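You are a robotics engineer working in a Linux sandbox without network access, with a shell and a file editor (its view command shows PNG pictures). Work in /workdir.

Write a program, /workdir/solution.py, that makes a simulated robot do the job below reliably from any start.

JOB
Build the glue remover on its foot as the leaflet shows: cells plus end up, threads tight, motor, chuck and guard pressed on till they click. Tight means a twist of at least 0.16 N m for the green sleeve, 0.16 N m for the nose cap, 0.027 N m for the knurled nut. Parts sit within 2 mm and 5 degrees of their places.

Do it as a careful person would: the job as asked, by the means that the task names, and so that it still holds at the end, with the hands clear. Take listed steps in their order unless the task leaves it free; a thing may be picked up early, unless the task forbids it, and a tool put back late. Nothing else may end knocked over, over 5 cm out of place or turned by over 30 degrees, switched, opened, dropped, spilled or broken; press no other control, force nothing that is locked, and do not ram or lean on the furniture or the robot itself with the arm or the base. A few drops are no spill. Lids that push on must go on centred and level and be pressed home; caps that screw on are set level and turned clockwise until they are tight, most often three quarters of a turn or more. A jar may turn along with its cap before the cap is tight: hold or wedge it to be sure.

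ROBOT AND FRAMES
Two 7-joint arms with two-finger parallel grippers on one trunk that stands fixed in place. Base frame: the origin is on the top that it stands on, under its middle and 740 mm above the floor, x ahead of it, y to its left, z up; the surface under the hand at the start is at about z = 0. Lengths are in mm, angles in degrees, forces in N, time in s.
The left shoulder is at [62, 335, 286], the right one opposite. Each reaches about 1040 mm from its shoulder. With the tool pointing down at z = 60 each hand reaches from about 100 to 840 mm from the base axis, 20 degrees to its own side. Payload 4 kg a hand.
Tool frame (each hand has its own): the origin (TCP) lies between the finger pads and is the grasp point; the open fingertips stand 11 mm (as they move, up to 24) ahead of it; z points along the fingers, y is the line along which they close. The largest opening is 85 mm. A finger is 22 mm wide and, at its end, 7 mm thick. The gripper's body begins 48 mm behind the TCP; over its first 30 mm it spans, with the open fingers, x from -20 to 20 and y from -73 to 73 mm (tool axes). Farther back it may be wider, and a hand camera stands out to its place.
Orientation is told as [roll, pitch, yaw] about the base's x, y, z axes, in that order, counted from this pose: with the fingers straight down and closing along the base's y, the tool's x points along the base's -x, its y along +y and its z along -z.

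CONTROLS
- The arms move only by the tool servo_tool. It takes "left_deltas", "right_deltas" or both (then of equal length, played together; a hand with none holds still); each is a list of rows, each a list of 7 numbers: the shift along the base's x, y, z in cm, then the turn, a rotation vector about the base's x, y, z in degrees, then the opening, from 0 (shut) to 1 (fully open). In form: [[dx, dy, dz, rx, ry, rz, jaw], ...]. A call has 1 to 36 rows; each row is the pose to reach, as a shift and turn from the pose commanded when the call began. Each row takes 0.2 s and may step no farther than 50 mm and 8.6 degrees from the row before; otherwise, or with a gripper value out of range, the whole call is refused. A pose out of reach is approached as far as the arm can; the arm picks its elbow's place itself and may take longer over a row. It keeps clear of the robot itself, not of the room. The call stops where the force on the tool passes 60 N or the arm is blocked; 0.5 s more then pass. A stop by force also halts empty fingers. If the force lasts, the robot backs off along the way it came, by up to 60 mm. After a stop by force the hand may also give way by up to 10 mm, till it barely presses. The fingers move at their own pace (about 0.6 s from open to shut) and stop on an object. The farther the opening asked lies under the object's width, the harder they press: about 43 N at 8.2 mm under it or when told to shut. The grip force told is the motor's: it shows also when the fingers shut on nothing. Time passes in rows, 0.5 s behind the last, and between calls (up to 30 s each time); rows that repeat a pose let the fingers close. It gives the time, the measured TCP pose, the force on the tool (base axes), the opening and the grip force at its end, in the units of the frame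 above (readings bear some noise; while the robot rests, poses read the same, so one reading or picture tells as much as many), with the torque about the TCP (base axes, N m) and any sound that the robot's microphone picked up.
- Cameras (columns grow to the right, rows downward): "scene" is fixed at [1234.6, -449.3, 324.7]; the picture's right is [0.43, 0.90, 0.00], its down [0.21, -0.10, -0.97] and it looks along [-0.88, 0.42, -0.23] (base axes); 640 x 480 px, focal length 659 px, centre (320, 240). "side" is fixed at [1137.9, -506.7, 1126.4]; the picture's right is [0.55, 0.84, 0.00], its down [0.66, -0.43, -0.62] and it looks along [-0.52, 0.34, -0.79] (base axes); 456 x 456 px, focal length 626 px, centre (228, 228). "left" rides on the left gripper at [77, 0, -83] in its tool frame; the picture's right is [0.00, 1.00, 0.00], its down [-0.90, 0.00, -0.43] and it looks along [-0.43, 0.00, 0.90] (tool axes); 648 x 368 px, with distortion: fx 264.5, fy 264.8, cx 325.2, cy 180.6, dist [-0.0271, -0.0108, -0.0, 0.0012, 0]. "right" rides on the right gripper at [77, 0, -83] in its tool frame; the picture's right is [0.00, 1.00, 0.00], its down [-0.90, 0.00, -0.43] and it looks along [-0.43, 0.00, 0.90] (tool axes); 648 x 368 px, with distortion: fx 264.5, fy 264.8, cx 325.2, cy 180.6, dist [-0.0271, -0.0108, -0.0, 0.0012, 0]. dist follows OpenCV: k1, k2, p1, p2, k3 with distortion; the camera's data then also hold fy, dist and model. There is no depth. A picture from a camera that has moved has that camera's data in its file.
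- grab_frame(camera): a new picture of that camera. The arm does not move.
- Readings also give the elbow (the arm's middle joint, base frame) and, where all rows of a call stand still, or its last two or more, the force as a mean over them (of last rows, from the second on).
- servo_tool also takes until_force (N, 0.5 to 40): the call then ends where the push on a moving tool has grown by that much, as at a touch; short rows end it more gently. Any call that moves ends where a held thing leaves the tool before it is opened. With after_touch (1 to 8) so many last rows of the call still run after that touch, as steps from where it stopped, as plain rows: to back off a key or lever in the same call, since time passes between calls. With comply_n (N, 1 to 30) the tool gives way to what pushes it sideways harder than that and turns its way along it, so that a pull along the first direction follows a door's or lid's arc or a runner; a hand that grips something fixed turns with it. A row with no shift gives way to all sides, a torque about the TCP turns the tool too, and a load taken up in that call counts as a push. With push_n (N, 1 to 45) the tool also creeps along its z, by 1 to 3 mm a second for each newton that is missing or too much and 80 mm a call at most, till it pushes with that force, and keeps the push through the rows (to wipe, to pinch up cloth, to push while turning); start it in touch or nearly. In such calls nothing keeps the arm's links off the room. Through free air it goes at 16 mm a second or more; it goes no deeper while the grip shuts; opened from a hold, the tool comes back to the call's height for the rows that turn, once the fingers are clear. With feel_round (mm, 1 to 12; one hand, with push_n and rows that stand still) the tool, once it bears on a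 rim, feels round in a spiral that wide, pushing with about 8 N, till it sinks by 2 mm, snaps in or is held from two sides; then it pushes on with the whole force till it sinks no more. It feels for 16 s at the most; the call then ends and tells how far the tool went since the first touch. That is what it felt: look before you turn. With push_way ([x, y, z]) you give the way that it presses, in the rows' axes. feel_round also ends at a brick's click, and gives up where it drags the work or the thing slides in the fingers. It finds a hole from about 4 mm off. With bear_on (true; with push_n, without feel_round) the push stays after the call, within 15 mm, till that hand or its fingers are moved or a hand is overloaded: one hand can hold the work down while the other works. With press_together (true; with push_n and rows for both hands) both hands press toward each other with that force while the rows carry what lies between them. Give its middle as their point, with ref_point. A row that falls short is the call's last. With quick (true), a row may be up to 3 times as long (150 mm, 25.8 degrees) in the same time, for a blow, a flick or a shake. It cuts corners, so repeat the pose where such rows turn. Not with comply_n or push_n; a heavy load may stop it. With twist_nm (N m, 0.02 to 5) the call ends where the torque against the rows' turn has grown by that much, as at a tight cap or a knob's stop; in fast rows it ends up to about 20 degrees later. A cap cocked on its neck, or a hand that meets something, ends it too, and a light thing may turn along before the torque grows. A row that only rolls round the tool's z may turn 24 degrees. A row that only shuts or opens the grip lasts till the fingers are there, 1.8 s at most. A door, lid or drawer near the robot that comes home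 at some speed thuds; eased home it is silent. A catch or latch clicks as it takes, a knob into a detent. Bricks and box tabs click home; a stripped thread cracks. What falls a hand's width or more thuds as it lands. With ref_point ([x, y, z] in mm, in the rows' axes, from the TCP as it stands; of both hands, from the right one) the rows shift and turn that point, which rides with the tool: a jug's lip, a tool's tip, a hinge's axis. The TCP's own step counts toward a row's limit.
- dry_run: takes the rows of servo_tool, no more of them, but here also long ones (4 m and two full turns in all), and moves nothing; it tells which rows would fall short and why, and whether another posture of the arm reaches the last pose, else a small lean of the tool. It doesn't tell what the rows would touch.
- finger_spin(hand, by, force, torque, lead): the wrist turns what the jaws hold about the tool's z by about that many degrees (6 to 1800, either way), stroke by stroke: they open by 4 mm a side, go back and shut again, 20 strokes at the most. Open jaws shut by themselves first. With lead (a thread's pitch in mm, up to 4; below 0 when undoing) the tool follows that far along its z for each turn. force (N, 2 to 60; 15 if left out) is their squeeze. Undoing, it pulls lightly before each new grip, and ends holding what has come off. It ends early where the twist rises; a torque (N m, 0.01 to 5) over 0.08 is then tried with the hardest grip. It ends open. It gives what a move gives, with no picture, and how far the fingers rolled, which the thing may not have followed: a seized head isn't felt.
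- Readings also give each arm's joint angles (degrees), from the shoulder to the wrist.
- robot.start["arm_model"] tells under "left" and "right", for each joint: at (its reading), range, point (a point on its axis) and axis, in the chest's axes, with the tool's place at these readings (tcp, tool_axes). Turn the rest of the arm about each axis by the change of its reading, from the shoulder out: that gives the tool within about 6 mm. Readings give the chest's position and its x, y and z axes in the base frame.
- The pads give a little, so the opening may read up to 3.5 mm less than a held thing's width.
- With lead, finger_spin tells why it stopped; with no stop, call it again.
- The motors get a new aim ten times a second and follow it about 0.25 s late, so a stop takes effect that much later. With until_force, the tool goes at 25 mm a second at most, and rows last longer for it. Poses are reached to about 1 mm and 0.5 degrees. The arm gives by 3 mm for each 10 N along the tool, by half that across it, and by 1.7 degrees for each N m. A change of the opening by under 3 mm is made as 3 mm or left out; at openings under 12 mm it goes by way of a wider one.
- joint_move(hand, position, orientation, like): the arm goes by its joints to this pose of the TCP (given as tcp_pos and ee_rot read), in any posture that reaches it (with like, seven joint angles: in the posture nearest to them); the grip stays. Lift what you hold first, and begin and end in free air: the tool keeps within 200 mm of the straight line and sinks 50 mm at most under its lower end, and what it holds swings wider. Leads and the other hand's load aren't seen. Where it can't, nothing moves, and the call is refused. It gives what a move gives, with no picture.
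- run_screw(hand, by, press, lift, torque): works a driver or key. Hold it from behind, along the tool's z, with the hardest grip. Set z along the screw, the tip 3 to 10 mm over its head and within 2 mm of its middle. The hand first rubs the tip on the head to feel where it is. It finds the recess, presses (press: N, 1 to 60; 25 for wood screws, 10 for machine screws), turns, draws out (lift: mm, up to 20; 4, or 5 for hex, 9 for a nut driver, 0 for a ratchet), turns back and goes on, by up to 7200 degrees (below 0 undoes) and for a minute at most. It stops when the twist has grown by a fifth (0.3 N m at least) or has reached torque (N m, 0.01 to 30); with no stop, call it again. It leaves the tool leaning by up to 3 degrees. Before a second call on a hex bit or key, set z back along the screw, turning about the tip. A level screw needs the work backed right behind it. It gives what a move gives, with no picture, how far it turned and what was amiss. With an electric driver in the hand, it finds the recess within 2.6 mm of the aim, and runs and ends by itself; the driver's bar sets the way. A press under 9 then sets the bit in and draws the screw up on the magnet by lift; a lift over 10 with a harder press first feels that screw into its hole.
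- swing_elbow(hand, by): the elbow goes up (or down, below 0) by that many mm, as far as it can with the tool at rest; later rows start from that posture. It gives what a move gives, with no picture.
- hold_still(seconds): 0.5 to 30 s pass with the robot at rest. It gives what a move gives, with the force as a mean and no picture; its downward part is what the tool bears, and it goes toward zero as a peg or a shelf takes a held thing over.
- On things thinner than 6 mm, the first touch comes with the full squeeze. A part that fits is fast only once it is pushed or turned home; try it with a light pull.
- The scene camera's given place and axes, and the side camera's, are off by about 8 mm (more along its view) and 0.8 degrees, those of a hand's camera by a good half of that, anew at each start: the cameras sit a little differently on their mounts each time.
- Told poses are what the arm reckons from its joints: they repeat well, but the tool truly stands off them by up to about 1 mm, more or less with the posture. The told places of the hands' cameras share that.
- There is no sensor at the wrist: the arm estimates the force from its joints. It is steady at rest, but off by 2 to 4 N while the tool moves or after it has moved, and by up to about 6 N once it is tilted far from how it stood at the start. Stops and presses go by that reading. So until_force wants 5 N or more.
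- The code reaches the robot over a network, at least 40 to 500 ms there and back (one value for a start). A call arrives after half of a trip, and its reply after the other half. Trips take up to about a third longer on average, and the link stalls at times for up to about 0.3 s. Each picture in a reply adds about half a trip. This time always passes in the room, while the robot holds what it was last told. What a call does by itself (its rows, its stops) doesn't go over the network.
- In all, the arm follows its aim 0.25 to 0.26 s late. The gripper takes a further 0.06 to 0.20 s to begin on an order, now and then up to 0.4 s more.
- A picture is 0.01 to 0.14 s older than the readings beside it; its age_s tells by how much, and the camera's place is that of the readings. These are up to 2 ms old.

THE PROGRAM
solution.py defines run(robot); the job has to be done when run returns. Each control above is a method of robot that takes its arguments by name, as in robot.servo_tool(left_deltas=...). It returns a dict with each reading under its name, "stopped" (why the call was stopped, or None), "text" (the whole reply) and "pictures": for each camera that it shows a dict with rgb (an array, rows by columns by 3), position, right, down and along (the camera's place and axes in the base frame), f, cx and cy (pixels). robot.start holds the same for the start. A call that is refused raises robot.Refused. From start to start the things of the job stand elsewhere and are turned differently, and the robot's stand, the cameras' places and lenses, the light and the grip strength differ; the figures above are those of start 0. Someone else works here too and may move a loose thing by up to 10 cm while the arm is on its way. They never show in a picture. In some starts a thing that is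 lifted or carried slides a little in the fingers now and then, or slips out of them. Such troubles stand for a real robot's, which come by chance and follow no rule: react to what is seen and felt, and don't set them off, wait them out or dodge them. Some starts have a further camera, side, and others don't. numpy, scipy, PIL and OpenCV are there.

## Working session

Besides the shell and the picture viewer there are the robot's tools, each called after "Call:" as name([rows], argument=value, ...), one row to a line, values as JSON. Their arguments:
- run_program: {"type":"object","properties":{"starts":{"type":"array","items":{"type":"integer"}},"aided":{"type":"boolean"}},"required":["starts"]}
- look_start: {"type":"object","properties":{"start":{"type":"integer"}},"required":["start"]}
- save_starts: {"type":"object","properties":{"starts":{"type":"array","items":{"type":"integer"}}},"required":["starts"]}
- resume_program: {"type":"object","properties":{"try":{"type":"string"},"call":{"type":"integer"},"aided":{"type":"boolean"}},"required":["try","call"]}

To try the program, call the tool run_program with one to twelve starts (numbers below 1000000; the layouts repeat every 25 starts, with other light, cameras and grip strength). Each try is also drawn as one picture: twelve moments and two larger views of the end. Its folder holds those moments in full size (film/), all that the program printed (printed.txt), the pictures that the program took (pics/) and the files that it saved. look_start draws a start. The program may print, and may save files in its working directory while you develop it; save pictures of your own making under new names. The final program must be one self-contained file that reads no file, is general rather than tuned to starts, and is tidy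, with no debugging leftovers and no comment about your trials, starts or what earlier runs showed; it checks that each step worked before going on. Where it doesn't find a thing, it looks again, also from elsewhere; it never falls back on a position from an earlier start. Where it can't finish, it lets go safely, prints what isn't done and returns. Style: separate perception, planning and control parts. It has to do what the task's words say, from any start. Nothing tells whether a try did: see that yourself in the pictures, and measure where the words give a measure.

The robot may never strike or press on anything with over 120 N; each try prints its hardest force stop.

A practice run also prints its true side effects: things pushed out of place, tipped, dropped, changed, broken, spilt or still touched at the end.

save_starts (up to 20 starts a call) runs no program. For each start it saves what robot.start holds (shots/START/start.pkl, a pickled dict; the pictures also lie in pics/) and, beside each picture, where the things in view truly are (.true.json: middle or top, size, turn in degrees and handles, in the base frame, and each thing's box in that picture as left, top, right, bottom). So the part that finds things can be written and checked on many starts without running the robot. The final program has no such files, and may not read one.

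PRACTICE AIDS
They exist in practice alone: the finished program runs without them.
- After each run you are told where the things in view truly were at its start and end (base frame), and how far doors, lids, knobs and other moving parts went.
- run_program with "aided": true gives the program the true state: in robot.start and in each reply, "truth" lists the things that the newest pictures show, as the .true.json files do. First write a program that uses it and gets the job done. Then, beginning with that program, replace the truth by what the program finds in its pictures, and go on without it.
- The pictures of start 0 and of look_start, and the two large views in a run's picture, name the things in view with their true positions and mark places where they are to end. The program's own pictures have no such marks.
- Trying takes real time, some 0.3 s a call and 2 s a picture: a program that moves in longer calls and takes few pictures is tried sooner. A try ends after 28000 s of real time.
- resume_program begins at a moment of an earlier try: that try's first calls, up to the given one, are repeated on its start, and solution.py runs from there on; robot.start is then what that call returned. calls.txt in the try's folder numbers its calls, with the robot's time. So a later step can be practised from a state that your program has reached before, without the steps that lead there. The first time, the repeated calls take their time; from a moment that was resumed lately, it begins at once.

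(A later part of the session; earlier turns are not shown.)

```bash
cd /workdir && cat src/35_search.py src/40_scene.py
```

```text
# ======================================================================================
# Perception: searching the table for things
# ======================================================================================

GRAIN = 2.0


def plan_grid(frame, low, high):
    """A grid of points on the table, between two corners given in a frame."""
    x, y = np.meshgrid(*(np.arange(a, b, GRAIN) for a, b in zip(low, high)))
    return frame(np.dstack([x, y, 0 * x]))


def plan_evidence(views, masks, colours, points):
    """How much the pictures show these colours at each point of a grid."""
    got, total = np.zeros(points.shape[:2], np.float32), 1e-2
    for view, mask in zip(views, masks):
        pixels, local = view.project(points), view.camera.local(points)
        weight = sample(mask, pixels) * (local[..., 2] > 0.5 * norm(local)) * (view.focal[0] / norm(local)) ** 2
        got += weight * sample(np.max([view.likeness(colour) for colour in colours], 0), pixels)
        total = total + weight
    return got / total


def footprint(points):
    """A filter that answers to a patch in the form of these points, with nothing round it."""
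    half = int(norm(points[:, :2]).max() / GRAIN) + 6
    fine = np.zeros((8 * half + 4, 8 * half + 4), np.uint8)
    for x, y in np.round(points[:, :2] * 4 / GRAIN + 4 * half + 1.5).astype(int):
        fine[y, x] = 1
    gap = int(np.clip(half, 9, 31)) // 2 * 2 + 1
    fine = cv2.morphologyEx(fine, cv2.MORPH_CLOSE, np.ones((gap, gap), np.uint8))
    ring = cv2.dilate(fine, cv2.getStructuringElement(cv2.MORPH_ELLIPSE, (33, 33))) - fine
    return cv2.resize((fine / fine.sum() - 0.8 * ring / ring.sum()).astype(np.float32) * 16, None, fx=0.25, fy=0.25,
                      interpolation=cv2.INTER_AREA)


def patches(layers, grid, yaws, count):
    """The likeliest places and yaws of a thing. Each layer is a plan of evidence and the points that it should show."""
    answers = np.array([sum(cv2.filter2D(evidence, -1, footprint(points @ turn(Z * yaw).T),
                                         borderType=cv2.BORDER_CONSTANT) for evidence, points in layers) for yaw in yaws])
    best, found = answers.max(0), []
    for _ in range(count):
        row, col = np.unravel_index(best.argmax(), best.shape)
        if best[row, col] < 0.12:
            break
        found.append((grid[row, col], heading(grid[0, 1] - grid[0, 0]) + yaws[answers[:, row, col].argmax()]))
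        cv2.circle(best, (int(col), int(row)), int(norm(layers[0][1][:, :2]).max() / GRAIN) + 3, 0, -1)
    return found


def best_views(views, shape, pose, others=(), count=3):
    """The views that show most of a thing, and largest."""
    points = pose(shape.points[::max(1, len(shape.points) // 40)])
    shown = np.array([unhidden(view, points, others).mean() for view in views])
    worth = shown ** 2 * [view.scale(pose.p) for view in views]
    return [views[k] for k in np.argsort(-worth)[:count] if shown[k] > 0.4 and worth[k] > 0.4 * worth.max()]


def rating(views, shape, pose, others=()):
    """How well the pictures agree with a thing at this pose, from 0 to 1."""
    return max(edge_score(views, shape, pose, others), 0.0) * colour_score(views, shape, pose, others) ** 0.5


def settle(views, shape, pose, freedom, others=()):
    """Fit a guessed pose to the views that show it best. Gives its rating and the pose."""
    views = best_views(views, shape, pose, others)
    pose = refine(views, shape, pose, freedom, others=others, reaches=(5, 3.5, 2.5, 2, 1.5))
    return rating(views, shape, pose, others), pose


def search_foot(view, grid):
    """The foot's rating and pose, but for a half turn."""
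    mask = view.uncovered([])
    layers = [(plan_evidence([view], [mask], ("metal", "black"), grid + Z * PLATE_TOP), FOOT.points),
              (plan_evidence([view], [mask], ("black",), grid + Z * 24), FOOT.points[FOOT.points[:, 2] > 20])]
    fits = [settle([view], FOOT, upright(p, yaw), [12, 12, 0, 0, 0, 5])
            for p, yaw in patches(layers, grid, np.arange(0, 180, 6), 4)]
    return max(fits, key=lambda fit: fit[0], default=(0.0, None))


def fit_foot_freely(view, expected, others):
    """The foot's rating and pose in a close picture from a camera whose place is still unsure."""
    guesses = [expected]
    _, found = search_foot(view, plan_grid(expected, (-150, -150), (150, 150)))
    if found is not None:
        found = upright(found.p, expected.yaw + wrap(found.yaw - expected.yaw, 180))
        guesses += [found.shifted(unit(found.p - view.camera.p) * depth) for depth in range(-24, 25, 8)]
    return max((settle([view], FOOT, guess, [8, 8, 8, 1, 1, 3], others) for guess in guesses), key=lambda fit: fit[0])


def facing_mat(views, foot):
    """The foot's pose turned so that its y points across the wide part of the mat."""
    def mat_behind(frame):
        grid = plan_grid(frame, (-400, 125), (400, 200))
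        return plan_evidence(views, [view.uncovered([]) for view in views], ("mat",), grid).mean()

    return max((foot, foot.turned(turn(Z * 180))), key=mat_behind)


def search_leaflet(views, foot):
    """The leaflet's rating and pose, from the line where it meets the mat behind the foot."""
    grid = plan_grid(foot, (-480, 40), (480, 400))
    mat = plan_evidence(views, [view.uncovered([]) for view in views], ("mat",), grid)
    paper = plan_evidence(views, [view.uncovered([]) for view in views], ("white", "metal"), grid + Z * 10)
    along, across = np.meshgrid(np.arange(-130, 131) * GRAIN, np.arange(-80, 81) * GRAIN)
    best = []
    for yaw in range(-30, 31, 2):
        x, y, _ = np.moveaxis(np.dstack([along, across, 0 * along]) @ turn(Z * yaw), -1, 0)
        front, face = (np.abs(x) < 210) & (y < 0) & (y > -25), (np.abs(x) < 210) & (y > 4) & (y < 30)
        answer = sum(cv2.filter2D(plan, -1, (strip / strip.sum()).astype(np.float32), borderType=cv2.BORDER_CONSTANT)
                     for plan, strip in ((mat, front), (paper, face)))
        at = np.unravel_index(answer.argmax(), answer.shape)
        best.append((answer[at], upright(grid[at], foot.yaw + yaw) @ Pose(-Y * LEAFLET.low[1])))
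    answer, pose = max(best, key=lambda found: found[0])
    return answer / 2, refine(views, LEAFLET, pose, [25, 8, 0, 0, 0, 2], foot.R, reaches=(14, 10, 7, 5))


def screw_pixels(view, foot, others):
    """The dark sockets of the foot's screws in a picture, as (index, pixel)."""
    grey, found = np.log(view.rgb.mean(2) + 10), []
    for index, screw in enumerate(foot(SCREWS)):
        if unhidden(view, screw + 6 * np.array([X, Y, -X, -Y]), others).all():
            size, guess = view.scale(screw), view.project(screw)
            dip = cv2.GaussianBlur(grey, (0, 0), 1.7 * size) - cv2.GaussianBlur(grey, (0, 0), 0.9 * size)
            offsets = np.dstack(np.meshgrid(*[np.linspace(-2.5, 2.5, 101) * size] * 2))
            depth = cv2.remap(dip, (guess + offsets).astype(np.float32), None, cv2.INTER_CUBIC)
            if depth.max() > 0.04:
                weight = np.maximum(depth - 0.7 * depth.max(), 0)
                found.append((index, guess + (offsets * weight[..., None]).sum((0, 1)) / weight.sum()))
    return found


def solve_mount(sightings, foot):
    """How a hand's camera sits off its told place, and the foot's pose, from sightings of the screws
    as (view, index, pixel). Also gives the typical miss in pixels."""
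    def unpack(x):
        return Pose(x[:3], turn(x[3:6])), upright(np.r_[foot.p[:2], MAT_TOP] + x[6:9], foot.yaw + x[9])

    def misses(x):
        mount, place = unpack(x)
        return np.concatenate([view.project(place(SCREWS[index]), view.told @ mount) - pixel
                               for view, index, pixel in sightings])

    expected = np.array([6, 6, 6, 0.5, 0.5, 0.5, 30, 30, 0.15, 5])
    x = np.zeros(10)
    for width in (3.0, 0.6):
        x = least_squares(lambda x: np.r_[misses(x), 0.4 * x / expected], x, loss="soft_l1", f_scale=width).x
    return *unpack(x), float(np.median(np.abs(misses(x))))


def turned_to_marks(views, shape, pose, others=()):
    """Find the turn about its axis at which a round part's holes or pins fit the pictures."""
    options = [pose @ upright((0, 0, 0), yaw) for yaw in range(-90, 90, 6)]
    scores = np.array([edge_score(views, shape, option, others) for option in options])
    return refine(views, shape, options[scores.argmax()], [1, 1, 0, 0, 0, 4], pose.R, others, (2, 1.5, 1.5))


def fit_resting(views, part, pose, others=(), span=0.0, wobble=0.0):
    """Fit a part that rests on a top, where it may lean by wobble. Gives its rating and pose."""
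    shape, lying = part.shape, abs(pose.axis[2]) < 0.97
    views = best_views(views, shape, pose, others)
    if span:
        pose = seek(views, shape, pose, span, (-18, -9, 0, 9, 18) if lying else (0,), others)
    score, pose = settle(views, shape, pose, [6, 6, 0, wobble, wobble, 10 * lying], others)
    if part.keyed and score > 0.1 and not lying:
        pose = turned_to_marks(views, shape, pose, others)
    return loose_rating(views, shape, pose, others), pose


def fit_leaning(views, part, pose, others):
    """Fit a part at any slope and height. Gives its rating and pose."""
    views = best_views(views, part.shape, pose, others)
    pose = refine(views, part.plain, pose, [5, 5, 5, 12, 12, 0], pose.R, others, (7, 5, 4, 3))
    if part.keyed and edge_score(views, part.plain, pose, others) > 0.2:
        pose = turned_to_marks(views, part.shape, pose, others)
    pose = refine(views, part.shape, pose, [3, 3, 3, 8, 8, 3 * part.keyed], pose.R, others, (3, 2.5, 2, 1.5))
    return loose_rating(views, part.shape, pose, others), pose


def loose_rating(views, shape, pose, others):
    return rating(views, shape, pose, others) * (0.3 + 0.7 * surround_score(views, shape, pose, others))


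def plus_end_lead(views, pose, others=()):
    """From -1 to 1: how clearly a cell's bright plus end is the one that its axis points to."""
    angle = np.radians(np.arange(0, 360, 30))
    rings = np.vstack([r * np.c_[np.cos(angle), np.sin(angle), 0 * angle] for r in (2.0, 4.0, 5.5)])
    got, total = 0.0, 0.3
    for view, (end, height) in itertools.product(views, ((1, 34.3), (-1, 0.0))):
        points = pose(rings + Z * height)
        weight = max(end * pose.axis @ unit(view.camera.p - points[0]) - 0.3, 0) * unhidden(view, points, others) / len(rings)
        brightness = sample(tints_of(view.rgb) - view.mat, view.project(points)[None])[0, :, 2]
        got += end * weight.sum() * np.clip((brightness.mean() + 0.75) / 0.3, -1, 1)
        total += weight.sum()
    return got / total


def level_axes(tool):
    """Upright axes whose y is nearest to the line along which the fingers close."""
    closing = unit(tool.R[:, 1] * [1, 1, 0])
    return np.array([np.cross(closing, Z), closing, Z]).T


def fit_gripped(view, part, pose, others):
    """The pose in the tool frame of a part that the fingers have just shut on where it rested."""
    closing = view.tool.R[:, 1]
    crosswise = abs(pose.axis @ closing) < 0.7
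    if crosswise:
        pose = pose.turned(swing(pose.axis, pose.axis - closing * (pose.axis @ closing)), pose(part.shape.middle))
    pose = pose.shifted(-closing * view.tool.local(pose(Z * part.height / 2))[1])
    freedom = [0.05 if part.radius < 3 else 1.0, 0.3, 0.3, 0.2, 0.3, 3.0 if part.keyed else 0.3]
    return view.tool.inv() @ refine([view], part.shape, pose, freedom, level_axes(view.tool), others, (4, 3, 2, 1.5, 1.5))


def fit_held(view, part, held):
    """The pose in the tool frame of a carried part, which may have slid between the pads."""
    shape, axes, expected = part.shape, view.tool.R[:, [2, 0, 1]], view.tool @ held
    best, needed = expected, edge_score([view], shape, expected) + 0.1
    for start in (expected, seek([view], shape, expected, 9, range(-20, 21, 5), axes=axes, steps=19)):
        pose = refine([view], shape, start, [2, 2, 0.2, 0.2, 0.2, 4], axes)
        score = edge_score([view], shape, pose)
        if score > needed + 0.15 and part.radius > 3:
            best, needed = pose, score - 0.15
    return view.tool.inv() @ best
# ======================================================================================
# Perception: what is known of the table
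# ======================================================================================

class Scene:
    """Where the things are, as far as the pictures have shown. Parts are loose on the table, or built
    on the foot; a part that is neither is in the hand or has to be searched for."""

    LIKELY, SURE, PLAIN = 0.2, 0.33, 0.55

    def __init__(self, views, foot, shoulders):
        self.foot = facing_mat(views, foot)
        self.leaflet = max((search_leaflet([view], self.foot) for view in views), key=lambda fit: fit[0])[1]
        self.posts = [(POST, Pose([*p[:2], 0])) for p in [*shoulders, np.zeros(3)]]
        self.block, self.loose, self.built, self.last_seen, self.ruled_out = None, {}, {}, {}, []

    def pose_of(self, part):
        return self.built.get(part) or self.loose.get(part)

    def forget(self, part):
        if self.pose_of(part) is not None:
            self.last_seen[part] = self.pose_of(part).p
        self.built.pop(part, None)
        self.loose.pop(part, None)

    def things(self, but=None):
        """All that stands on the table, as (shape, pose)."""
        return [(FOOT, self.foot), (LEAFLET, self.leaflet), (LEAFLET_STAND, self.leaflet)] \
            + [(BLOCK, self.block), (PEDESTAL, self.block)] * (self.block is not None) \
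            + [(part.shape, pose) for part, pose in {**self.loose, **self.built}.items() if part is not but]

    def near(self, point, but=None):
        """The things that might hide something at this point."""
        return [(shape, pose) for shape, pose in self.things(but)
                if shape not in (LEAFLET, LEAFLET_STAND) and norm((pose(shape.middle) - point)[:2]) < shape.reach + 70]

    def walls(self):
        """The walls, as (normal, offset): the room is where normal @ point < offset."""
        behind, left = self.foot.R[:, 1], -self.foot.R[:, 0]
        return [(behind, behind @ self.foot.p + TABLE_HIGH[1]), (left, left @ self.foot.p - TABLE_LOW[0])]

    def ground(self, points):
        """These points, moved to the top of whatever is under them."""
        points = np.array(points, float)
        points[..., 2] = MAT_TOP
        for shape, pose, top in ((FOOT, self.foot, PLATE_TOP), (BLOCK, self.block, BLOCK_TOP)):
            if pose is not None:
                points[..., 2] += top * (np.abs(pose.local(points)[..., :2]) < shape.high[:2]).all(-1)
        return points

    def underfoot(self, part, pose):
        """The free height under a part, if it doesn't rest on the top below it."""
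        gap = pose.p[2] - part.lift(slope_of(pose)) - self.ground(pose(part.shape.middle))[2]
        return gap if gap > 3 else 0.0

    # ---- loose things

    def whole_grid(self):
        return plan_grid(self.foot, TABLE_LOW + 15, (TABLE_HIGH[0] - 15, 330))

    def grid_round(self, point, reach):
        middle = self.foot.local(point)[:2].clip(TABLE_LOW + 40, TABLE_HIGH - 40)
        return plan_grid(self.foot, np.maximum(middle - reach, TABLE_LOW + 5), np.minimum(middle + reach, TABLE_HIGH - 15))

    def update(self, views, grid):
        """Forget the things that these views show to be gone, and search a grid for the missing ones."""
        if self.block is None or self._gone(views, BLOCK, self.block):
            self._search_block(views, grid)
        for part in sorted(PARTS, key=lambda part: -part.shape.areas.sum()):
            if part in self.loose and self._gone(views, part.shape, self.loose[part], part):
                self.forget(part)
            if self.pose_of(part) is None:
                self.search(part, views, grid)

    def _gone(self, views, shape, pose, part=None):
        others = [thing for thing in self.near(pose.p, part) if thing[1] is not pose]
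        views = [view for view in best_views(views, shape, pose, others) if view.scale(pose.p) * shape.high[0] > 4]
        return bool(views) and colour_score(views, shape, pose, others) < (0.5 if shape is BLOCK else 0.15) \
            and bare_share(views, pose(shape.points), others) > 0.5

    def _search_block(self, views, grid):
        masks = [view.uncovered(self.things()[:3] + self.posts) for view in views]
        evidence = plan_evidence(views, masks, ("block", "pine"), grid + Z * BLOCK_TOP)
        fits = [settle(views, BLOCK, upright(p * [1, 1, 0] + Z * MAT_TOP, yaw), [8, 8, 0, 0, 0, 4])
                for p, yaw in patches([(evidence, BLOCK.points)], grid, np.arange(0, 180, 4), 2)]
        score, pose = max(fits, key=lambda fit: fit[0], default=(0.0, None))
        if score > self.SURE:
            before = pose if self.block is None else self.block
            self.block = upright(pose.p, before.yaw + wrap(pose.yaw - before.yaw, 180))

    def search(self, part, views, grid, hint=None, least=LIKELY):
        """Take the likeliest place of a loose part in these views, if there is one. Gives its rating."""
        span = min(12, part.shape.reach / 2)
        stands = [self.block @ upright((0, 0, 0), yaw) @ Pose(part.stand) for yaw in (0, 180)] \
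            if part.stand and self.block else []
        score, pose = self._best(part, [fit_resting(views, part, stand, self.near(stand.p, part), 4, 1.0)
                                        for stand in stands])
        if score > (0.08 if part.radius < 3 else self.LIKELY):
            score += self.SURE
            if part.flat and self.block.local(pose.p)[0] > 0:
                self.block = self.block.turned(turn(Z * 180))
        else:
            guesses = [hint] * (hint is not None) + list(self._guesses(part, views, grid))
            score, pose = self._best(part, [self._fit_loose(part, views, guess, span) for guess in guesses])
        if score > least:
            self.loose[part] = pose
        return score

    def _guesses(self, part, views, grid):
        """Poses at which the pictures suggest a part."""
        masks = [view.uncovered([thing for thing in self.things(part) if thing[1] is not self.block] + self.posts)
                 for view in views]
        for slope in [UP, SIDE][:1 + (SIDE in part.rests)]:
            rest, yaws = part.resting(slope), np.arange(0, 360, 15) if slope else [0]
            evidence = plan_evidence(views, masks, part.colours, self.ground(grid) + Z * rest(Z * part.centre)[2])
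            for p, yaw in patches([(evidence, rest(part.shape.points))], grid, yaws, 1 if slope and part.flat else 3):
                yield part.resting(slope, self.ground(p), yaw)
        if part.radius < 15 and norm(grid - self.foot.p).min() < 40:
            tower = self.tower()
            for x, y in itertools.product((-38, 0, 38), (-20, 20)):
                pose = part.resting(UP, self.foot([x, y, PLATE_TOP]))
                yield seek(best_views(views, part.shape, pose, tower), part.shape, pose, 19, (0,), tower, self.foot.R, 27)

    def _fit_loose(self, part, views, guess, span):
        others = self.near(guess.p, part)
        score, pose = fit_resting(views, part, guess, others, span)
        grounded = self._grounded(part, pose)
        if norm(grounded(part.shape.middle) - pose(part.shape.middle)) > 2:
            return fit_resting(views, part, grounded, others, span)
        return score, pose

    def _grounded(self, part, pose):
        """The nearest pose at which a part rests on the top under it."""
        return part.resting(part.rest_of(pose), self.ground(pose(part.shape.middle)), heading(pose.axis))

    def _best(self, part, fits):
        """The best of these fits that isn't ruled out or inside another thing."""
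        def possible(pose):
            centre = pose(part.shape.middle)
            core = centre + (pose(part.shape.points[::7]) - centre) * 0.4
            return (norm((centre - self.foot.p)[:2]) > 23 or centre[2] > 33) \
                and not any(other is part and norm(centre - place) < 10 for other, place in self.ruled_out) \
                and not any((np.abs(place.local(core) - shape.middle) < 0.7 * (shape.high - shape.middle)).all(1).mean() > 0.5
                            for shape, place in self.near(centre, part) if shape not in (FOOT, BLOCK, PEDESTAL))

        return max((fit for fit in fits if fit[0] > 0 and possible(fit[1])), key=lambda fit: fit[0], default=(0.0, None))

    def rule_out(self, part, pose):
        self.ruled_out.append((part, pose(part.shape.middle)))
        self.forget(part)

    def identify(self, part, views, rough):
        """Tell from close views how a part rests or leans near a rough pose. Gives the rating, the pose
        and its lead over the best fit that points another way."""
        middle, others = rough(part.shape.middle), self.near(rough.p, part)

        def fits_from(guess):
            score, pose = fit_leaning(views, part, guess, others)
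            grounded = self._grounded(part, pose)
            close = norm(grounded(part.shape.middle) - pose(part.shape.middle)) < 4 and grounded.axis @ pose.axis > 0.95
            return [(score - 0.06, pose)] * bool(part.leans(pose) or self.underfoot(part, pose)) \
                + [fit_resting(views, part, grounded, others) for _ in range(int(close))]

        if self._on_stand(part, rough):
            fits = [fit_resting(views, part, rough, others, 4, 1.0)]
            if part.radius < 3:
                return *fits[0], 1.0
        else:
            options = [self._grounded(part, rough)] + [part.resting(rest, self.ground(middle)) for rest in (UP, DOWN)
                                                       if rest in part.rests and rest != part.rest_of(rough)]
            fits = [fit_resting(views, part, option, others, 4) for option in options] + fits_from(rough)
        if self._best(part, fits)[0] < self.PLAIN:
            for guess in seek_freely(best_views(views, part.shape, rough, others), part.shape, middle + 4 * Z,
                                     20 if self.on_tower(part, rough) else min(6 + part.shape.reach / 2, 18), others):
                fits += fits_from(guess)
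        if self._best(part, fits)[0] == 0:
            return 0.0, None, 0.0
        fits += fits_from(part.reversed(self._best(part, fits)[1]))
        score, pose = self._best(part, fits)
        if part.shape is CELL:
            lead = plus_end_lead(views, pose, others)
            return score, pose if lead > 0 else part.reversed(pose), abs(lead) / 4
        rivals = [other for other, place in fits if place.axis @ pose.axis < 0.5 and part.radius > 3]
        return score, pose, score - max(rivals, default=0.0)

    def _on_stand(self, part, pose):
        return bool(part.stand) and self.block is not None and slope_of(pose) < 5 \
            and norm(np.abs(self.block.local(pose.p)) - np.abs(part.stand)) < 9

    def sharpen_round(self, part, views):
        """Fit the close neighbours of a part anew."""
        centre = self.loose[part](part.shape.middle)
        if self.block is not None and np.abs(self.block.local(centre)[1]) < 90:
            score, pose = settle(views, BLOCK, self.block, [1.5, 2, 0, 0, 0, 0.7])
            self.block = pose if score > self.SURE else self.block
        for other, pose in list(self.loose.items()):
            if other is not part and not other.stand \
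                    and norm(pose(other.shape.middle) - centre) < part.shape.reach + other.shape.reach + 30:
                score, pose = fit_resting(views, other, pose, self.near(pose.p, other), 4)
                if score > self.SURE:
                    self.loose[other] = pose

    # ---- the foot and what is built on it

    def rebase(self, foot):
        """Take over another reckoning of the foot's place."""
        change = foot @ self.foot.inv()
        self.foot, self.built = foot, {part: change @ pose for part, pose in self.built.items()}

    def on_tower(self, part, pose):
        return norm((pose(part.shape.middle) - self.foot.p)[:2]) < 30 and self.underfoot(part, pose) > 0

    def tower(self, but=None):
        return [(FOOT, self.foot)] + [(part.shape, pose) for part, pose in self.built.items() if part is not but]

    def tower_top(self, but=None):
        return max(self.foot.local(pose(shape.points))[:, 2].max() for shape, pose in self.tower(but))

    def seat(self, part, height):
        """The pose of a part in line with its seat, with its bottom at this height over the foot's base."""
        host = self.built.get(NAMED.get(part.host))
        if host is None:
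            return self.foot @ Pose([part.offset, 0, height])
        top = host(Z * NAMED[part.host].shape.high[2])
        return upright([*top[:2], self.foot.p[2] + height], host.yaw if part.keyed else self.foot.yaw)

    def misplacement(self, view, but=None, others=()):
        """How far the tower seems to stand off its known place in this view, which is the arm's error."""
        return refine([view], Group(self.tower(but)), Pose(), [0.8, 0.8, 0.5, 0, 0, 0], others=others,
                      reaches=(3, 2, 1.5, 1.5)).p

    def measure(self, part, views, heights):
        """Fit a part on the tower, trying these heights of its bottom. Gives its rating and pose."""
        others, fits = self.tower(part), []
        for height in heights:
            pose = refine(views, part.shape, self.seat(part, height), [0.8, 0.8, 2, 3, 3, 3 * part.keyed], others=others)
            fits.append((rating(views, part.shape, pose, others), pose))
        return max(fits, key=lambda fit: fit[0])
```

```bash
cd /workdir && cat src/60_planning.py src/62_grasps.py src/70_control.py
```

```text
# ======================================================================================
# Planning: where to look from
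# ======================================================================================

def viewpoints(camera, target, distance):
    """Tool poses that point the camera at the target, and the camera's direction at each."""
    poses, directions = [], []
    for slant, azimuth in itertools.product((0, 25.5, 42, 58), range(0, 360, 30)):
        R = turn(Z * azimuth) @ turn(-Y * slant) @ np.array([Y, X, -Z]).T
        poses.append(Pose(target - R[:, 2] * distance, R) @ camera.inv())
        directions.append(R[:, 2])
    return poses, np.array(directions)


def travel(q, other):
    """A cost for the way between postures."""
    change = np.abs(q - other)
    return change.max(-1) / 400 + change.sum(-1) / 1000


def rated_postures(obstacles, q_now, poses, costs):
    """Free postures for the poses, as (cost, posture)."""
    index, q = obstacles.chain.postures(poses)
    if not len(index):
        return []
    gap = obstacles.arm_gap(q)
    cost = costs[index] + obstacles.chain.awkwardness(q) + travel(q, q_now) + np.maximum(0, 25 - gap) / 30
    return list(zip(cost[gap > 6], q[gap > 6]))


def parking_posture(chain, walls):
    """A posture high above the arm's own base."""
    options = np.array([[swivel, -12, 0, 66, 0, 108, 90] for swivel in (0, -10, 10, -20, 20)], float)
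    gaps = Obstacles(chain, walls, np.zeros((0, 4)), []).arm_gap(options)
    return options[np.minimum(gaps, 45).argmax()]


def balls_of(chain, q):
    return np.vstack([np.c_[chain.balls(q)[0], chain.radii], chain.base])
# ======================================================================================
# Planning: how to hold a part and where to take it
# ======================================================================================

# The tool's pose in the part's frame, the part's width between the pads, and a cost. by_touch tells
# that the fingertips have to rest on something before they shut, and rolls, if given, the only turns
# about the part's axis at which the hold works.
Hold = namedtuple("Hold", "pose width cost by_touch rolls", defaults=(False, None))
# One carry. above and over are the postures from which the hand goes straight down, at either end,
# and opening gives the fingers' opening at either end.
Carry = namedtuple("Carry", "cost side grasp width by_touch opening above goal over")
# An arm that could do a move: what it has to avoid, its present posture and what choosing it costs.
Worker = namedtuple("Worker", "side obstacles posture extra")

TILTS = (0, 18, 35, 45, 56, 66, 78, 90, 105, 114, 124, 135, 145, 162, 180)
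STEEPEST_LEAN = 56
SEAT = None
PAD_BOXES, FINGER_BOXES = [0, 4], [0, 1, 4, 5]


def holds_at(part, tilt, flip, slopes, underfoot, by_neck=False):
    """The best holds from the part's +x side, at one tilt to its axis, that keep the hand off the top
    that it rests on at these slopes. underfoot is the free height under the part at either end."""
    low, high, radius = part.neck if by_neck else (max(part.band[0], 0) if SEAT in slopes else 0.5, part.band[1], part.radius)
    R, width, spared = turn(Y * tilt) @ TOOL_DOWN @ turn(Z * flip), 2 * radius, (0, low) if by_neck else part.spared
    boxes, tip = hand_boxes(width, width + 12), fingertip(width)
    by_touch = underfoot[0] + part.lift(slopes[0]) + part.lift(180 - slopes[0]) < 5
    ends = np.outer([min(low, part.band[0]), high], R[2])
    across, along = (a.ravel() for a in np.meshgrid(np.arange(round(ends[:, 0].min()) - 11, ends[:, 0].max() + 11),
                                                    np.arange(ends[:, 2].min(), ends[:, 2].max() + 20, 0.4) - tip))
    places = across[:, None] * R[:, 0] + along[:, None] * R[:, 2]
    room = np.full(len(places), 6.0)
    for slope, free in zip(slopes, (underfoot[0] + by_touch, underfoot[1])):
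        normal, level, used = (Z, part.band[0], boxes[PAD_BOXES]) if slope is SEAT \
            else (turn(Y * slope)[:, 2], 1.0 - part.lift(slope) - free, boxes)
        room = np.minimum(room, places @ normal + (box_corners(used) @ R.T @ normal).min() - level)
    across, along, places, room = (a[room >= 0] for a in (across, along, places, room))

    def inside_pad(start, end, length):
        z = np.arange(start + 0.25, end, 0.5)
        sideways, depth = z * R[2, 0] - across[:, None], tip - (z * R[2, 2] - along[:, None])
        return np.minimum(11 - np.abs(sideways), np.minimum(depth, length - depth)), sideways, depth

    margin, sideways, depth = inside_pad(low, high, 26)
    firm = (margin / min(2.5, 0.7 * part.radius)).clip(0, 1)
    length = firm.sum(1) * 0.5
    share = firm / (2 * length[:, None] + 1e-6)
    costs = 2.5 * (1 - np.minimum(length / min(high - low, 14), 1)) + 0.03 * np.abs((share * sideways).sum(1)) \
        + 0.02 * np.abs((share * depth).sum(1) - 8) + 0.03 * (6 - room)
    usable = length > (0.6 if by_touch else 0.33) * min(high - low, 12)
    if spared:
        usable &= inside_pad(*spared, 90)[0].max(1) < -0.5
    if not usable.any():
        return []
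    holds, bins = [], np.digitize(across, np.linspace(across[usable].min(), across[usable].max(), 6)[1:-1])
    for k in set(bins[usable]):
        best = np.argmin(costs + 100 * ~(usable & (bins == k)))
        pose = Pose(places[best], R)
        if box_gap(np.delete(boxes, FINGER_BOXES, 0), pose.local(part.shape.points)) > 0:
            holds.append(Hold(pose, width, costs[best] + 0.8 * by_neck, by_touch))
    return holds


def end_holds(part):
    """Holds by both ends, for a lying part that has no room beside it or lies crosswise far away."""
    length, holds = part.shape.high[2], []
    for lean, flip, offset in itertools.product((0, -20, 20, -40, 40), (0, 180), (0, -4, 4, -7, 7)):
        R = turn(Z * lean) @ np.array([-Y, Z, -X]).T @ turn(Z * flip)
        lowest = (offset * R[0, 0] - 11 * abs(R[0, 0]) + part.radius - 1.0) / -R[0, 2]
        if lowest > 2.5 and length < 72:
            pose = Pose(Z * length / 2 + R @ [offset, 0, min(lowest, 9.0) - fingertip(length)], R)
            holds.append(Hold(pose, length, 2.0 + abs(offset) / 8 + abs(lean) / 45 + max(0, 5 - lowest) / 3))
    return holds


def holds_for(part, slopes, underfoot):
    """Holds that take a part from resting at one slope to resting at another, or to its seat; best first."""
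    start, goal = slopes
    if part.knobs and start < 40 and underfoot[0] < 3:
        pose = Pose(Z * (part.height + fingertip(part.knobs)), TOOL_DOWN)
        return [Hold(pose, part.knobs, 1.0, True, (90, 270))] * (not goal)
    lying = abs(start - SIDE) < 10 and goal == SIDE
    holds = end_holds(part) if lying and not part.flat else []
    for tilt, flip in itertools.product(TILTS, (0, 180)):
        leans = [abs(tilt - start), tilt / 2 if goal is SEAT else abs(tilt - goal)]
        if max(leans) <= STEEPEST_LEAN and not (flip and tilt % 180 == 0):
            extra = tilt / 70 + 1.2 * (flip > 0) if goal is SEAT else sum(leans) / 90
            for by_neck in (False, True)[:1 + (part.neck is not None and lying)]:
                holds += [hold._replace(cost=hold.cost + extra)
                          for hold in holds_at(part, tilt, flip, slopes, underfoot, by_neck)]
    return sorted(holds, key=lambda hold: hold.cost)


def approaches(obstacles, poses, least_lift, load=None, elbow_room=40.0):
    """Ways to come straight down to these tool poses, as (index of the pose, raised posture, cost)."""
    chain, (p, R) = obstacles.chain, stacked(poses)
    index, q = chain.postures(poses)
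    found = [(index[:0], q[:0], np.zeros(0))]
    costs = chain.awkwardness(q) if len(q) else None
    for lift in (0, least_lift / 2, least_lift, least_lift + 50, least_lift + 110):
        if not len(q):
            break
        q, reached = chain.solve(p[index] + Z * lift, R[index], q, 4)
        gap = obstacles.arm_gap(q, with_hand=False)
        costs = costs + np.maximum(0, elbow_room - gap) / 70
        alive = reached & (chain.slack(q) > 3) & (gap > 8)
        clear = alive & (obstacles.arm_gap(q, load=load) > 12) if lift >= least_lift else alive & False
        found.append((index[clear], q[clear], costs[clear]))
        index, q, costs = (a[alive & ~clear] for a in (index, q, costs))
    return [np.concatenate([f[k] for f in found]) for k in range(3)]


def room_to_open(obstacles, tool, width):
    """The opening at which the hand fits at a pose, and a cost for how tight it is; None if it doesn't fit."""
    options = []
    for side_gap, cost in ((7.0, 0.0), (4.0, 0.3), (2.0, 1.0)):
        opening = min(width + 2 * side_gap, 85.0)
        gap = obstacles.hand_gap([tool.shifted(Z * lift) for lift in (0, 8, 20, 45)], hand_boxes(width, opening))
        if gap > 0.6:
            options.append((cost + max(0, 4 - gap) / 2.5, opening))
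        if gap > 4:
            break
    return min(options, default=None)


def upper_side(pose):
    """The turn about a part's axis that brings its x to its upper side."""
    return heading(pose.R[2]) if abs(pose.axis[2]) < 0.99 else 0.0


def plan_carry(scene, part, slope, goal, workers):
    """The best carry of a part to a goal pose at this slope, or to its SEAT, where it may be turned
    about the vertical. None if there is no carry."""
    start, things, best = scene.loose[part], workers[0].obstacles, None
    slopes = (slope_of(start) if part.leans(start) else part.rest_of(start), slope)
    underfoot = [scene.underfoot(part, pose) for pose in (start, goal)]
    yaws = np.arange(0, 360, 15 if part.keyed else 30)
    drop = scene.tower_top(part) + 25 - part.heights.lodged if slope is SEAT else 60
    for hold in holds_for(part, slopes, underfoot):
        if best is not None and best.cost < hold.cost + 1.6:
            break
        rolls = np.array(hold.rolls or upper_side(start) + (yaws if abs(start.axis[2]) > 0.85 else yaws[:1]))
        grasps = [upright((0, 0, 0), roll) @ hold.pose for roll in rolls]
        picks = [(k, room) for k, grasp in enumerate(grasps) if (room := room_to_open(things, start @ grasp, hold.width))]
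        if not picks:
            continue
        rest = goal @ upright((0, 0, 0), upper_side(goal))
        goals = [rest.turned(turn(Z * yaw), rest(Z * part.height / 2)) for yaw in yaws]
        places = [(k, room) for k, pose in enumerate(goals) if (room := room_to_open(things, pose @ hold.pose, hold.width))]
        load = np.r_[hold.pose.local(part.shape.middle), part.shape.reach]
        for side, obstacles, q_now, extra in workers if places else ():
            if best is not None and best.cost < hold.cost + extra + 1.0:
                continue
            i, above, pick_costs = approaches(obstacles, [start @ grasps[k] for k, _ in picks], 60, load)
            if not len(i):
                continue
            j, over, place_costs = approaches(obstacles, [goals[k] @ hold.pose for k, _ in places], drop, load)
            if not len(j):
                continue
            (pick, pick_room), (place, place_room) = (map(np.array, zip(*found)) for found in (picks, places))
            costs = (pick_costs + pick_room[i, 0] + travel(above, q_now) / 2)[:, None] + place_costs \
                + place_room[j, 0] + travel(above[:, None], over) + hold.cost + extra
            if part.keyed and slope is SEAT:
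                costs[(rolls[pick[i], None] - yaws[place[j]]) % 180 != 0] = np.inf
            a, b = np.unravel_index(costs.argmin(), costs.shape)
            if costs[a, b] < (best.cost if best else 50):
                roll = upright((0, 0, 0), -rolls[pick[i[a]]])
                best = Carry(costs[a, b], side, grasps[pick[i[a]]], hold.width, hold.by_touch,
                             (pick_room[i[a], 1], place_room[j[b], 1]), above[a], goals[place[j[b]]] @ roll, over[b])
    return best


def plan_stand(poses, lift, workers, elbow_room):
    """The best way down to one of these tool poses, as (side, index of the pose, raised posture), or None."""
    options = []
    for side, obstacles, q_now, extra in workers:
        index, raised, costs = approaches(obstacles, poses, lift, elbow_room=elbow_room)
        costs = costs + travel(raised, q_now) / 2 + np.abs(raised[:, 6]) / 250 + extra
        options += [(costs[k], side, index[k], raised[k]) for k in np.argsort(costs)[:1]]
    return min(options, key=lambda option: option[0])[1:] if options else None


def free_spots(scene, obstacles, count=2):
    """Roomy places on the table that an arm reaches easily, best first."""
    spots = plan_grid(scene.foot, (-450, -250), (450, 170))[::10, ::10].reshape(-1, 3) * [1, 1, 0] + Z * MAT_TOP
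    fixed = np.vstack([obstacles.points, Obstacles.MAST[:2, :3], [pose.p for _, pose in scene.posts]])
    room = cKDTree(fixed[:, :2]).query(spots[:, :2])[0]
    costs = np.maximum(0, 130 - room) / 40 + np.abs(norm((spots - obstacles.chain.shoulder)[:, :2]) - 470) / 150 \
        + norm(spots - scene.foot.p) / 500 + np.maximum(0, -100 - scene.foot.local(spots)[:, 1]) / 200 \
        + 100 * (room < 60) + 100 * (spots[:, 0] < 180)
    chosen = []
    for _ in range(count):
        if costs.min() < 50:
            chosen.append(spots[costs.argmin()])
            costs += 100 * (norm(spots - chosen[-1]) < 130)
    return chosen


def plan_set_down(scene, part, workers):
    """The best carry of a part to a free spot, or None. A flat part is turned as far upright as one
    carry can, and then stays on its rim or tips over the right way."""
    start = scene.loose[part]
    if part.flat:
        slopes = [UP, 68, 80] + [SIDE] * (SIDE in part.rests) + [part.rest_of(start)]
    else:
        slopes = [SIDE] if part.thin else [UP, SIDE] if slope_of(start) < 45 else [SIDE, UP]
    for slope, fall in itertools.product(slopes, (0, 4)):
        carries = [plan_carry(scene, part, slope, part.resting(slope, spot + Z * fall), [worker])
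                   for worker in workers for spot in free_spots(scene, worker.obstacles)]
        if any(carries):
            return min(filter(None, carries), key=lambda carry: carry.cost)
    return None


def plan_toward_seat(scene, part, workers, patient):
    """The next carry of a part: to its seat, or first to a handier spot if that is needed or, when
    patient, clearly easier. Gives the carry and whether it ends at the seat."""
    start, direct = scene.loose[part], None
    if not part.leans(start) and not scene.on_tower(part, start) and (slope_of(start) < 45 or not part.flat):
        direct = plan_carry(scene, part, SEAT, scene.seat(part, part.heights.lodged), workers)
    if direct and (direct.cost < 5.5 or not patient):
        return direct, True
    detour = plan_set_down(scene, part, workers)
    if direct and (detour is None or direct.cost < detour.cost + 1.5):
        return direct, True
    return detour, False
# ======================================================================================
# Control: one arm with its hand and camera
# ======================================================================================

class Setback(Exception):
    """A step didn't work; it may be tried again."""


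class Arm:
    OPEN = 85.0

    def __init__(self, robot, side):
        self.robot, self.side = robot, side
        self.chain, self.snapped = Chain(robot.start, side), False
        self._read(robot.start)
        self.aim, self.opening = self.pose, min(self.width, self.OPEN)
        first = View(robot.start["pictures"][side])
        self.told_camera, self.mat = self.pose.inv() @ first.told, first.mat
        self.mount, self.foot = Pose(), None

    def _read(self, reply):
        def reading(name):
            return np.array(reply[self.side + "_" + name], float)

        self.reply = reply
        self.pose = Pose(reading("tcp_pos"),
                         Rotation.from_euler("xyz", reading("ee_rot"), degrees=True).as_matrix() @ TOOL_DOWN)
        self.q, self.force, self.width = reading("joint angles"), reading("wrist_force"), float(reading("grip_width"))
        self.snapped |= any(sound in str(reply.get("heard")) for sound in ("snap", "click"))

    @property
    def camera(self):
        """The camera's pose in the tool frame."""
        return self.told_camera @ self.mount

    def said(self, word):
        return word in self.reply["text"]

    def view_of(self, picture):
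        view = View(picture, self.mount, width=self.width, mat=self.mat)
        view.tool = view.told @ self.told_camera.inv()
        return view

    def look(self):
        return self.view_of(self.robot.grab_frame(camera=self.side)["pictures"][self.side])

    def play(self, poses, opening=None, **options):
        """Send these poses as rows. Returns why the arm stopped early, or None."""
        self.opening = self.opening if opening is None else float(np.clip(opening, 0, self.OPEN))
        for first in range(0, len(poses), 36):
            batch = poses[first:first + 36]
            rows = [[*map(float, (pose.p - self.aim.p) / 10), *map(float, rotvec(pose.R @ self.aim.R.T)),
                     self.opening / self.OPEN] for pose in batch]
            self._read(self.robot.servo_tool(**{self.side + "_deltas": rows}, **options))
            stopped = self.reply["stopped"] or ("out of reach" if self.said("out of reach") else None)
            if self.said("lies on the row's line"):
                way = [self.aim, *batch]
                self.aim = min((a.toward(b, share) for a, b in zip(way, batch) for share in np.linspace(0, 1, 11)),
                               key=lambda pose: sum(pose.gap(self.pose)))
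            else:
                self.aim = self.pose if stopped or "push_n" in options else batch[-1]
            if stopped:
                return stopped
        return None

    def move(self, *goals, step=30.0, turn_step=6.0, rest=0, opening=None, **options):
        """Go through the goals in straight lines, then rest for some rows."""
        poses, last = [], self.aim
        for goal in goals:
            distance, angle = last.gap(goal)
            count = int(max(1, np.ceil(distance / step), np.ceil(angle / turn_step)))
            poses += [last.toward(goal, (k + 1) / count) for k in range(count)]
            last = goal
        return self.play(poses + [last] * rest, opening, **options)

    def grip(self, opening):
        self.play([self.aim] * 3, opening)
        return self.width

    def sink(self, depth, step, force):
        """Go straight down, in rows of this length, until the tool touches. Tells whether it did."""
        return self.move(self.aim.shifted(-Z * depth), step=step, until_force=force) is not None

    def align(self, point, target):
        """Correct the aim until a point in the tool frame stands over the target."""
        for _ in range(3):
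            miss = (target - self.pose(point)) * [1, 1, 0]
            if norm(miss) < 0.35:
                break
            self.play([self.aim.shifted(0.8 * miss)] * 2)

    def push(self, force, poses=None, **options):
        """Press straight down with a force, while going through these poses."""
        self.play(poses or [self.aim] * 6, push_n=float(np.clip(force, 2, 45)), push_way=[0, 0, -1], **options)

    def spin(self, by, thread):
        """Turn what is between the fingers. Gives how far they rolled and whether it is tight."""
        self._read(self.robot.finger_spin(hand=self.side, by=by, force=thread.squeeze, torque=thread.torque,
                                          lead=float(np.copysign(thread.pitch, by))))
        self.aim, self.opening = self.pose, min(self.width, self.OPEN)
        return float(self.reply.get("fingers rolled", 0.0)), "torque asked" in str(self.reply["stopped"])

    def joint_move(self, q):
        pose = self.chain.pose(q)
        self._read(self.robot.joint_move(hand=self.side, position=pose.p.tolist(),
                                         orientation=angles_of(pose.R @ TOOL_DOWN), like=q.tolist()))
        self.aim = self.pose if self.reply["stopped"] else pose
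        if self.reply["stopped"]:
            raise Setback("the %s arm was stopped on its way: %s" % (self.side, self.reply["stopped"]))

    def follow(self, route):
        """Go through postures, in joint moves short enough for the tool to stay near their chord."""
        route = list(route)
        while route:
            p = self.chain.forward(np.linspace(self.q, route[0], 13))[0]
            bows = norm(p - np.linspace(p[0], p[-1], 13)).max() > 110 or p[:, 2].min() < p[[0, -1], 2].min() - 25
            try:
                if not bows:
                    self.joint_move(route[0])
                    route.pop(0)
                    continue
            except self.robot.Refused as refusal:
                if np.abs(route[0] - self.q).max() < 8:
                    raise Setback("a joint move of the %s arm was refused: %s" % (self.side, refusal))
            route.insert(0, (self.q + route[0]) / 2)
```

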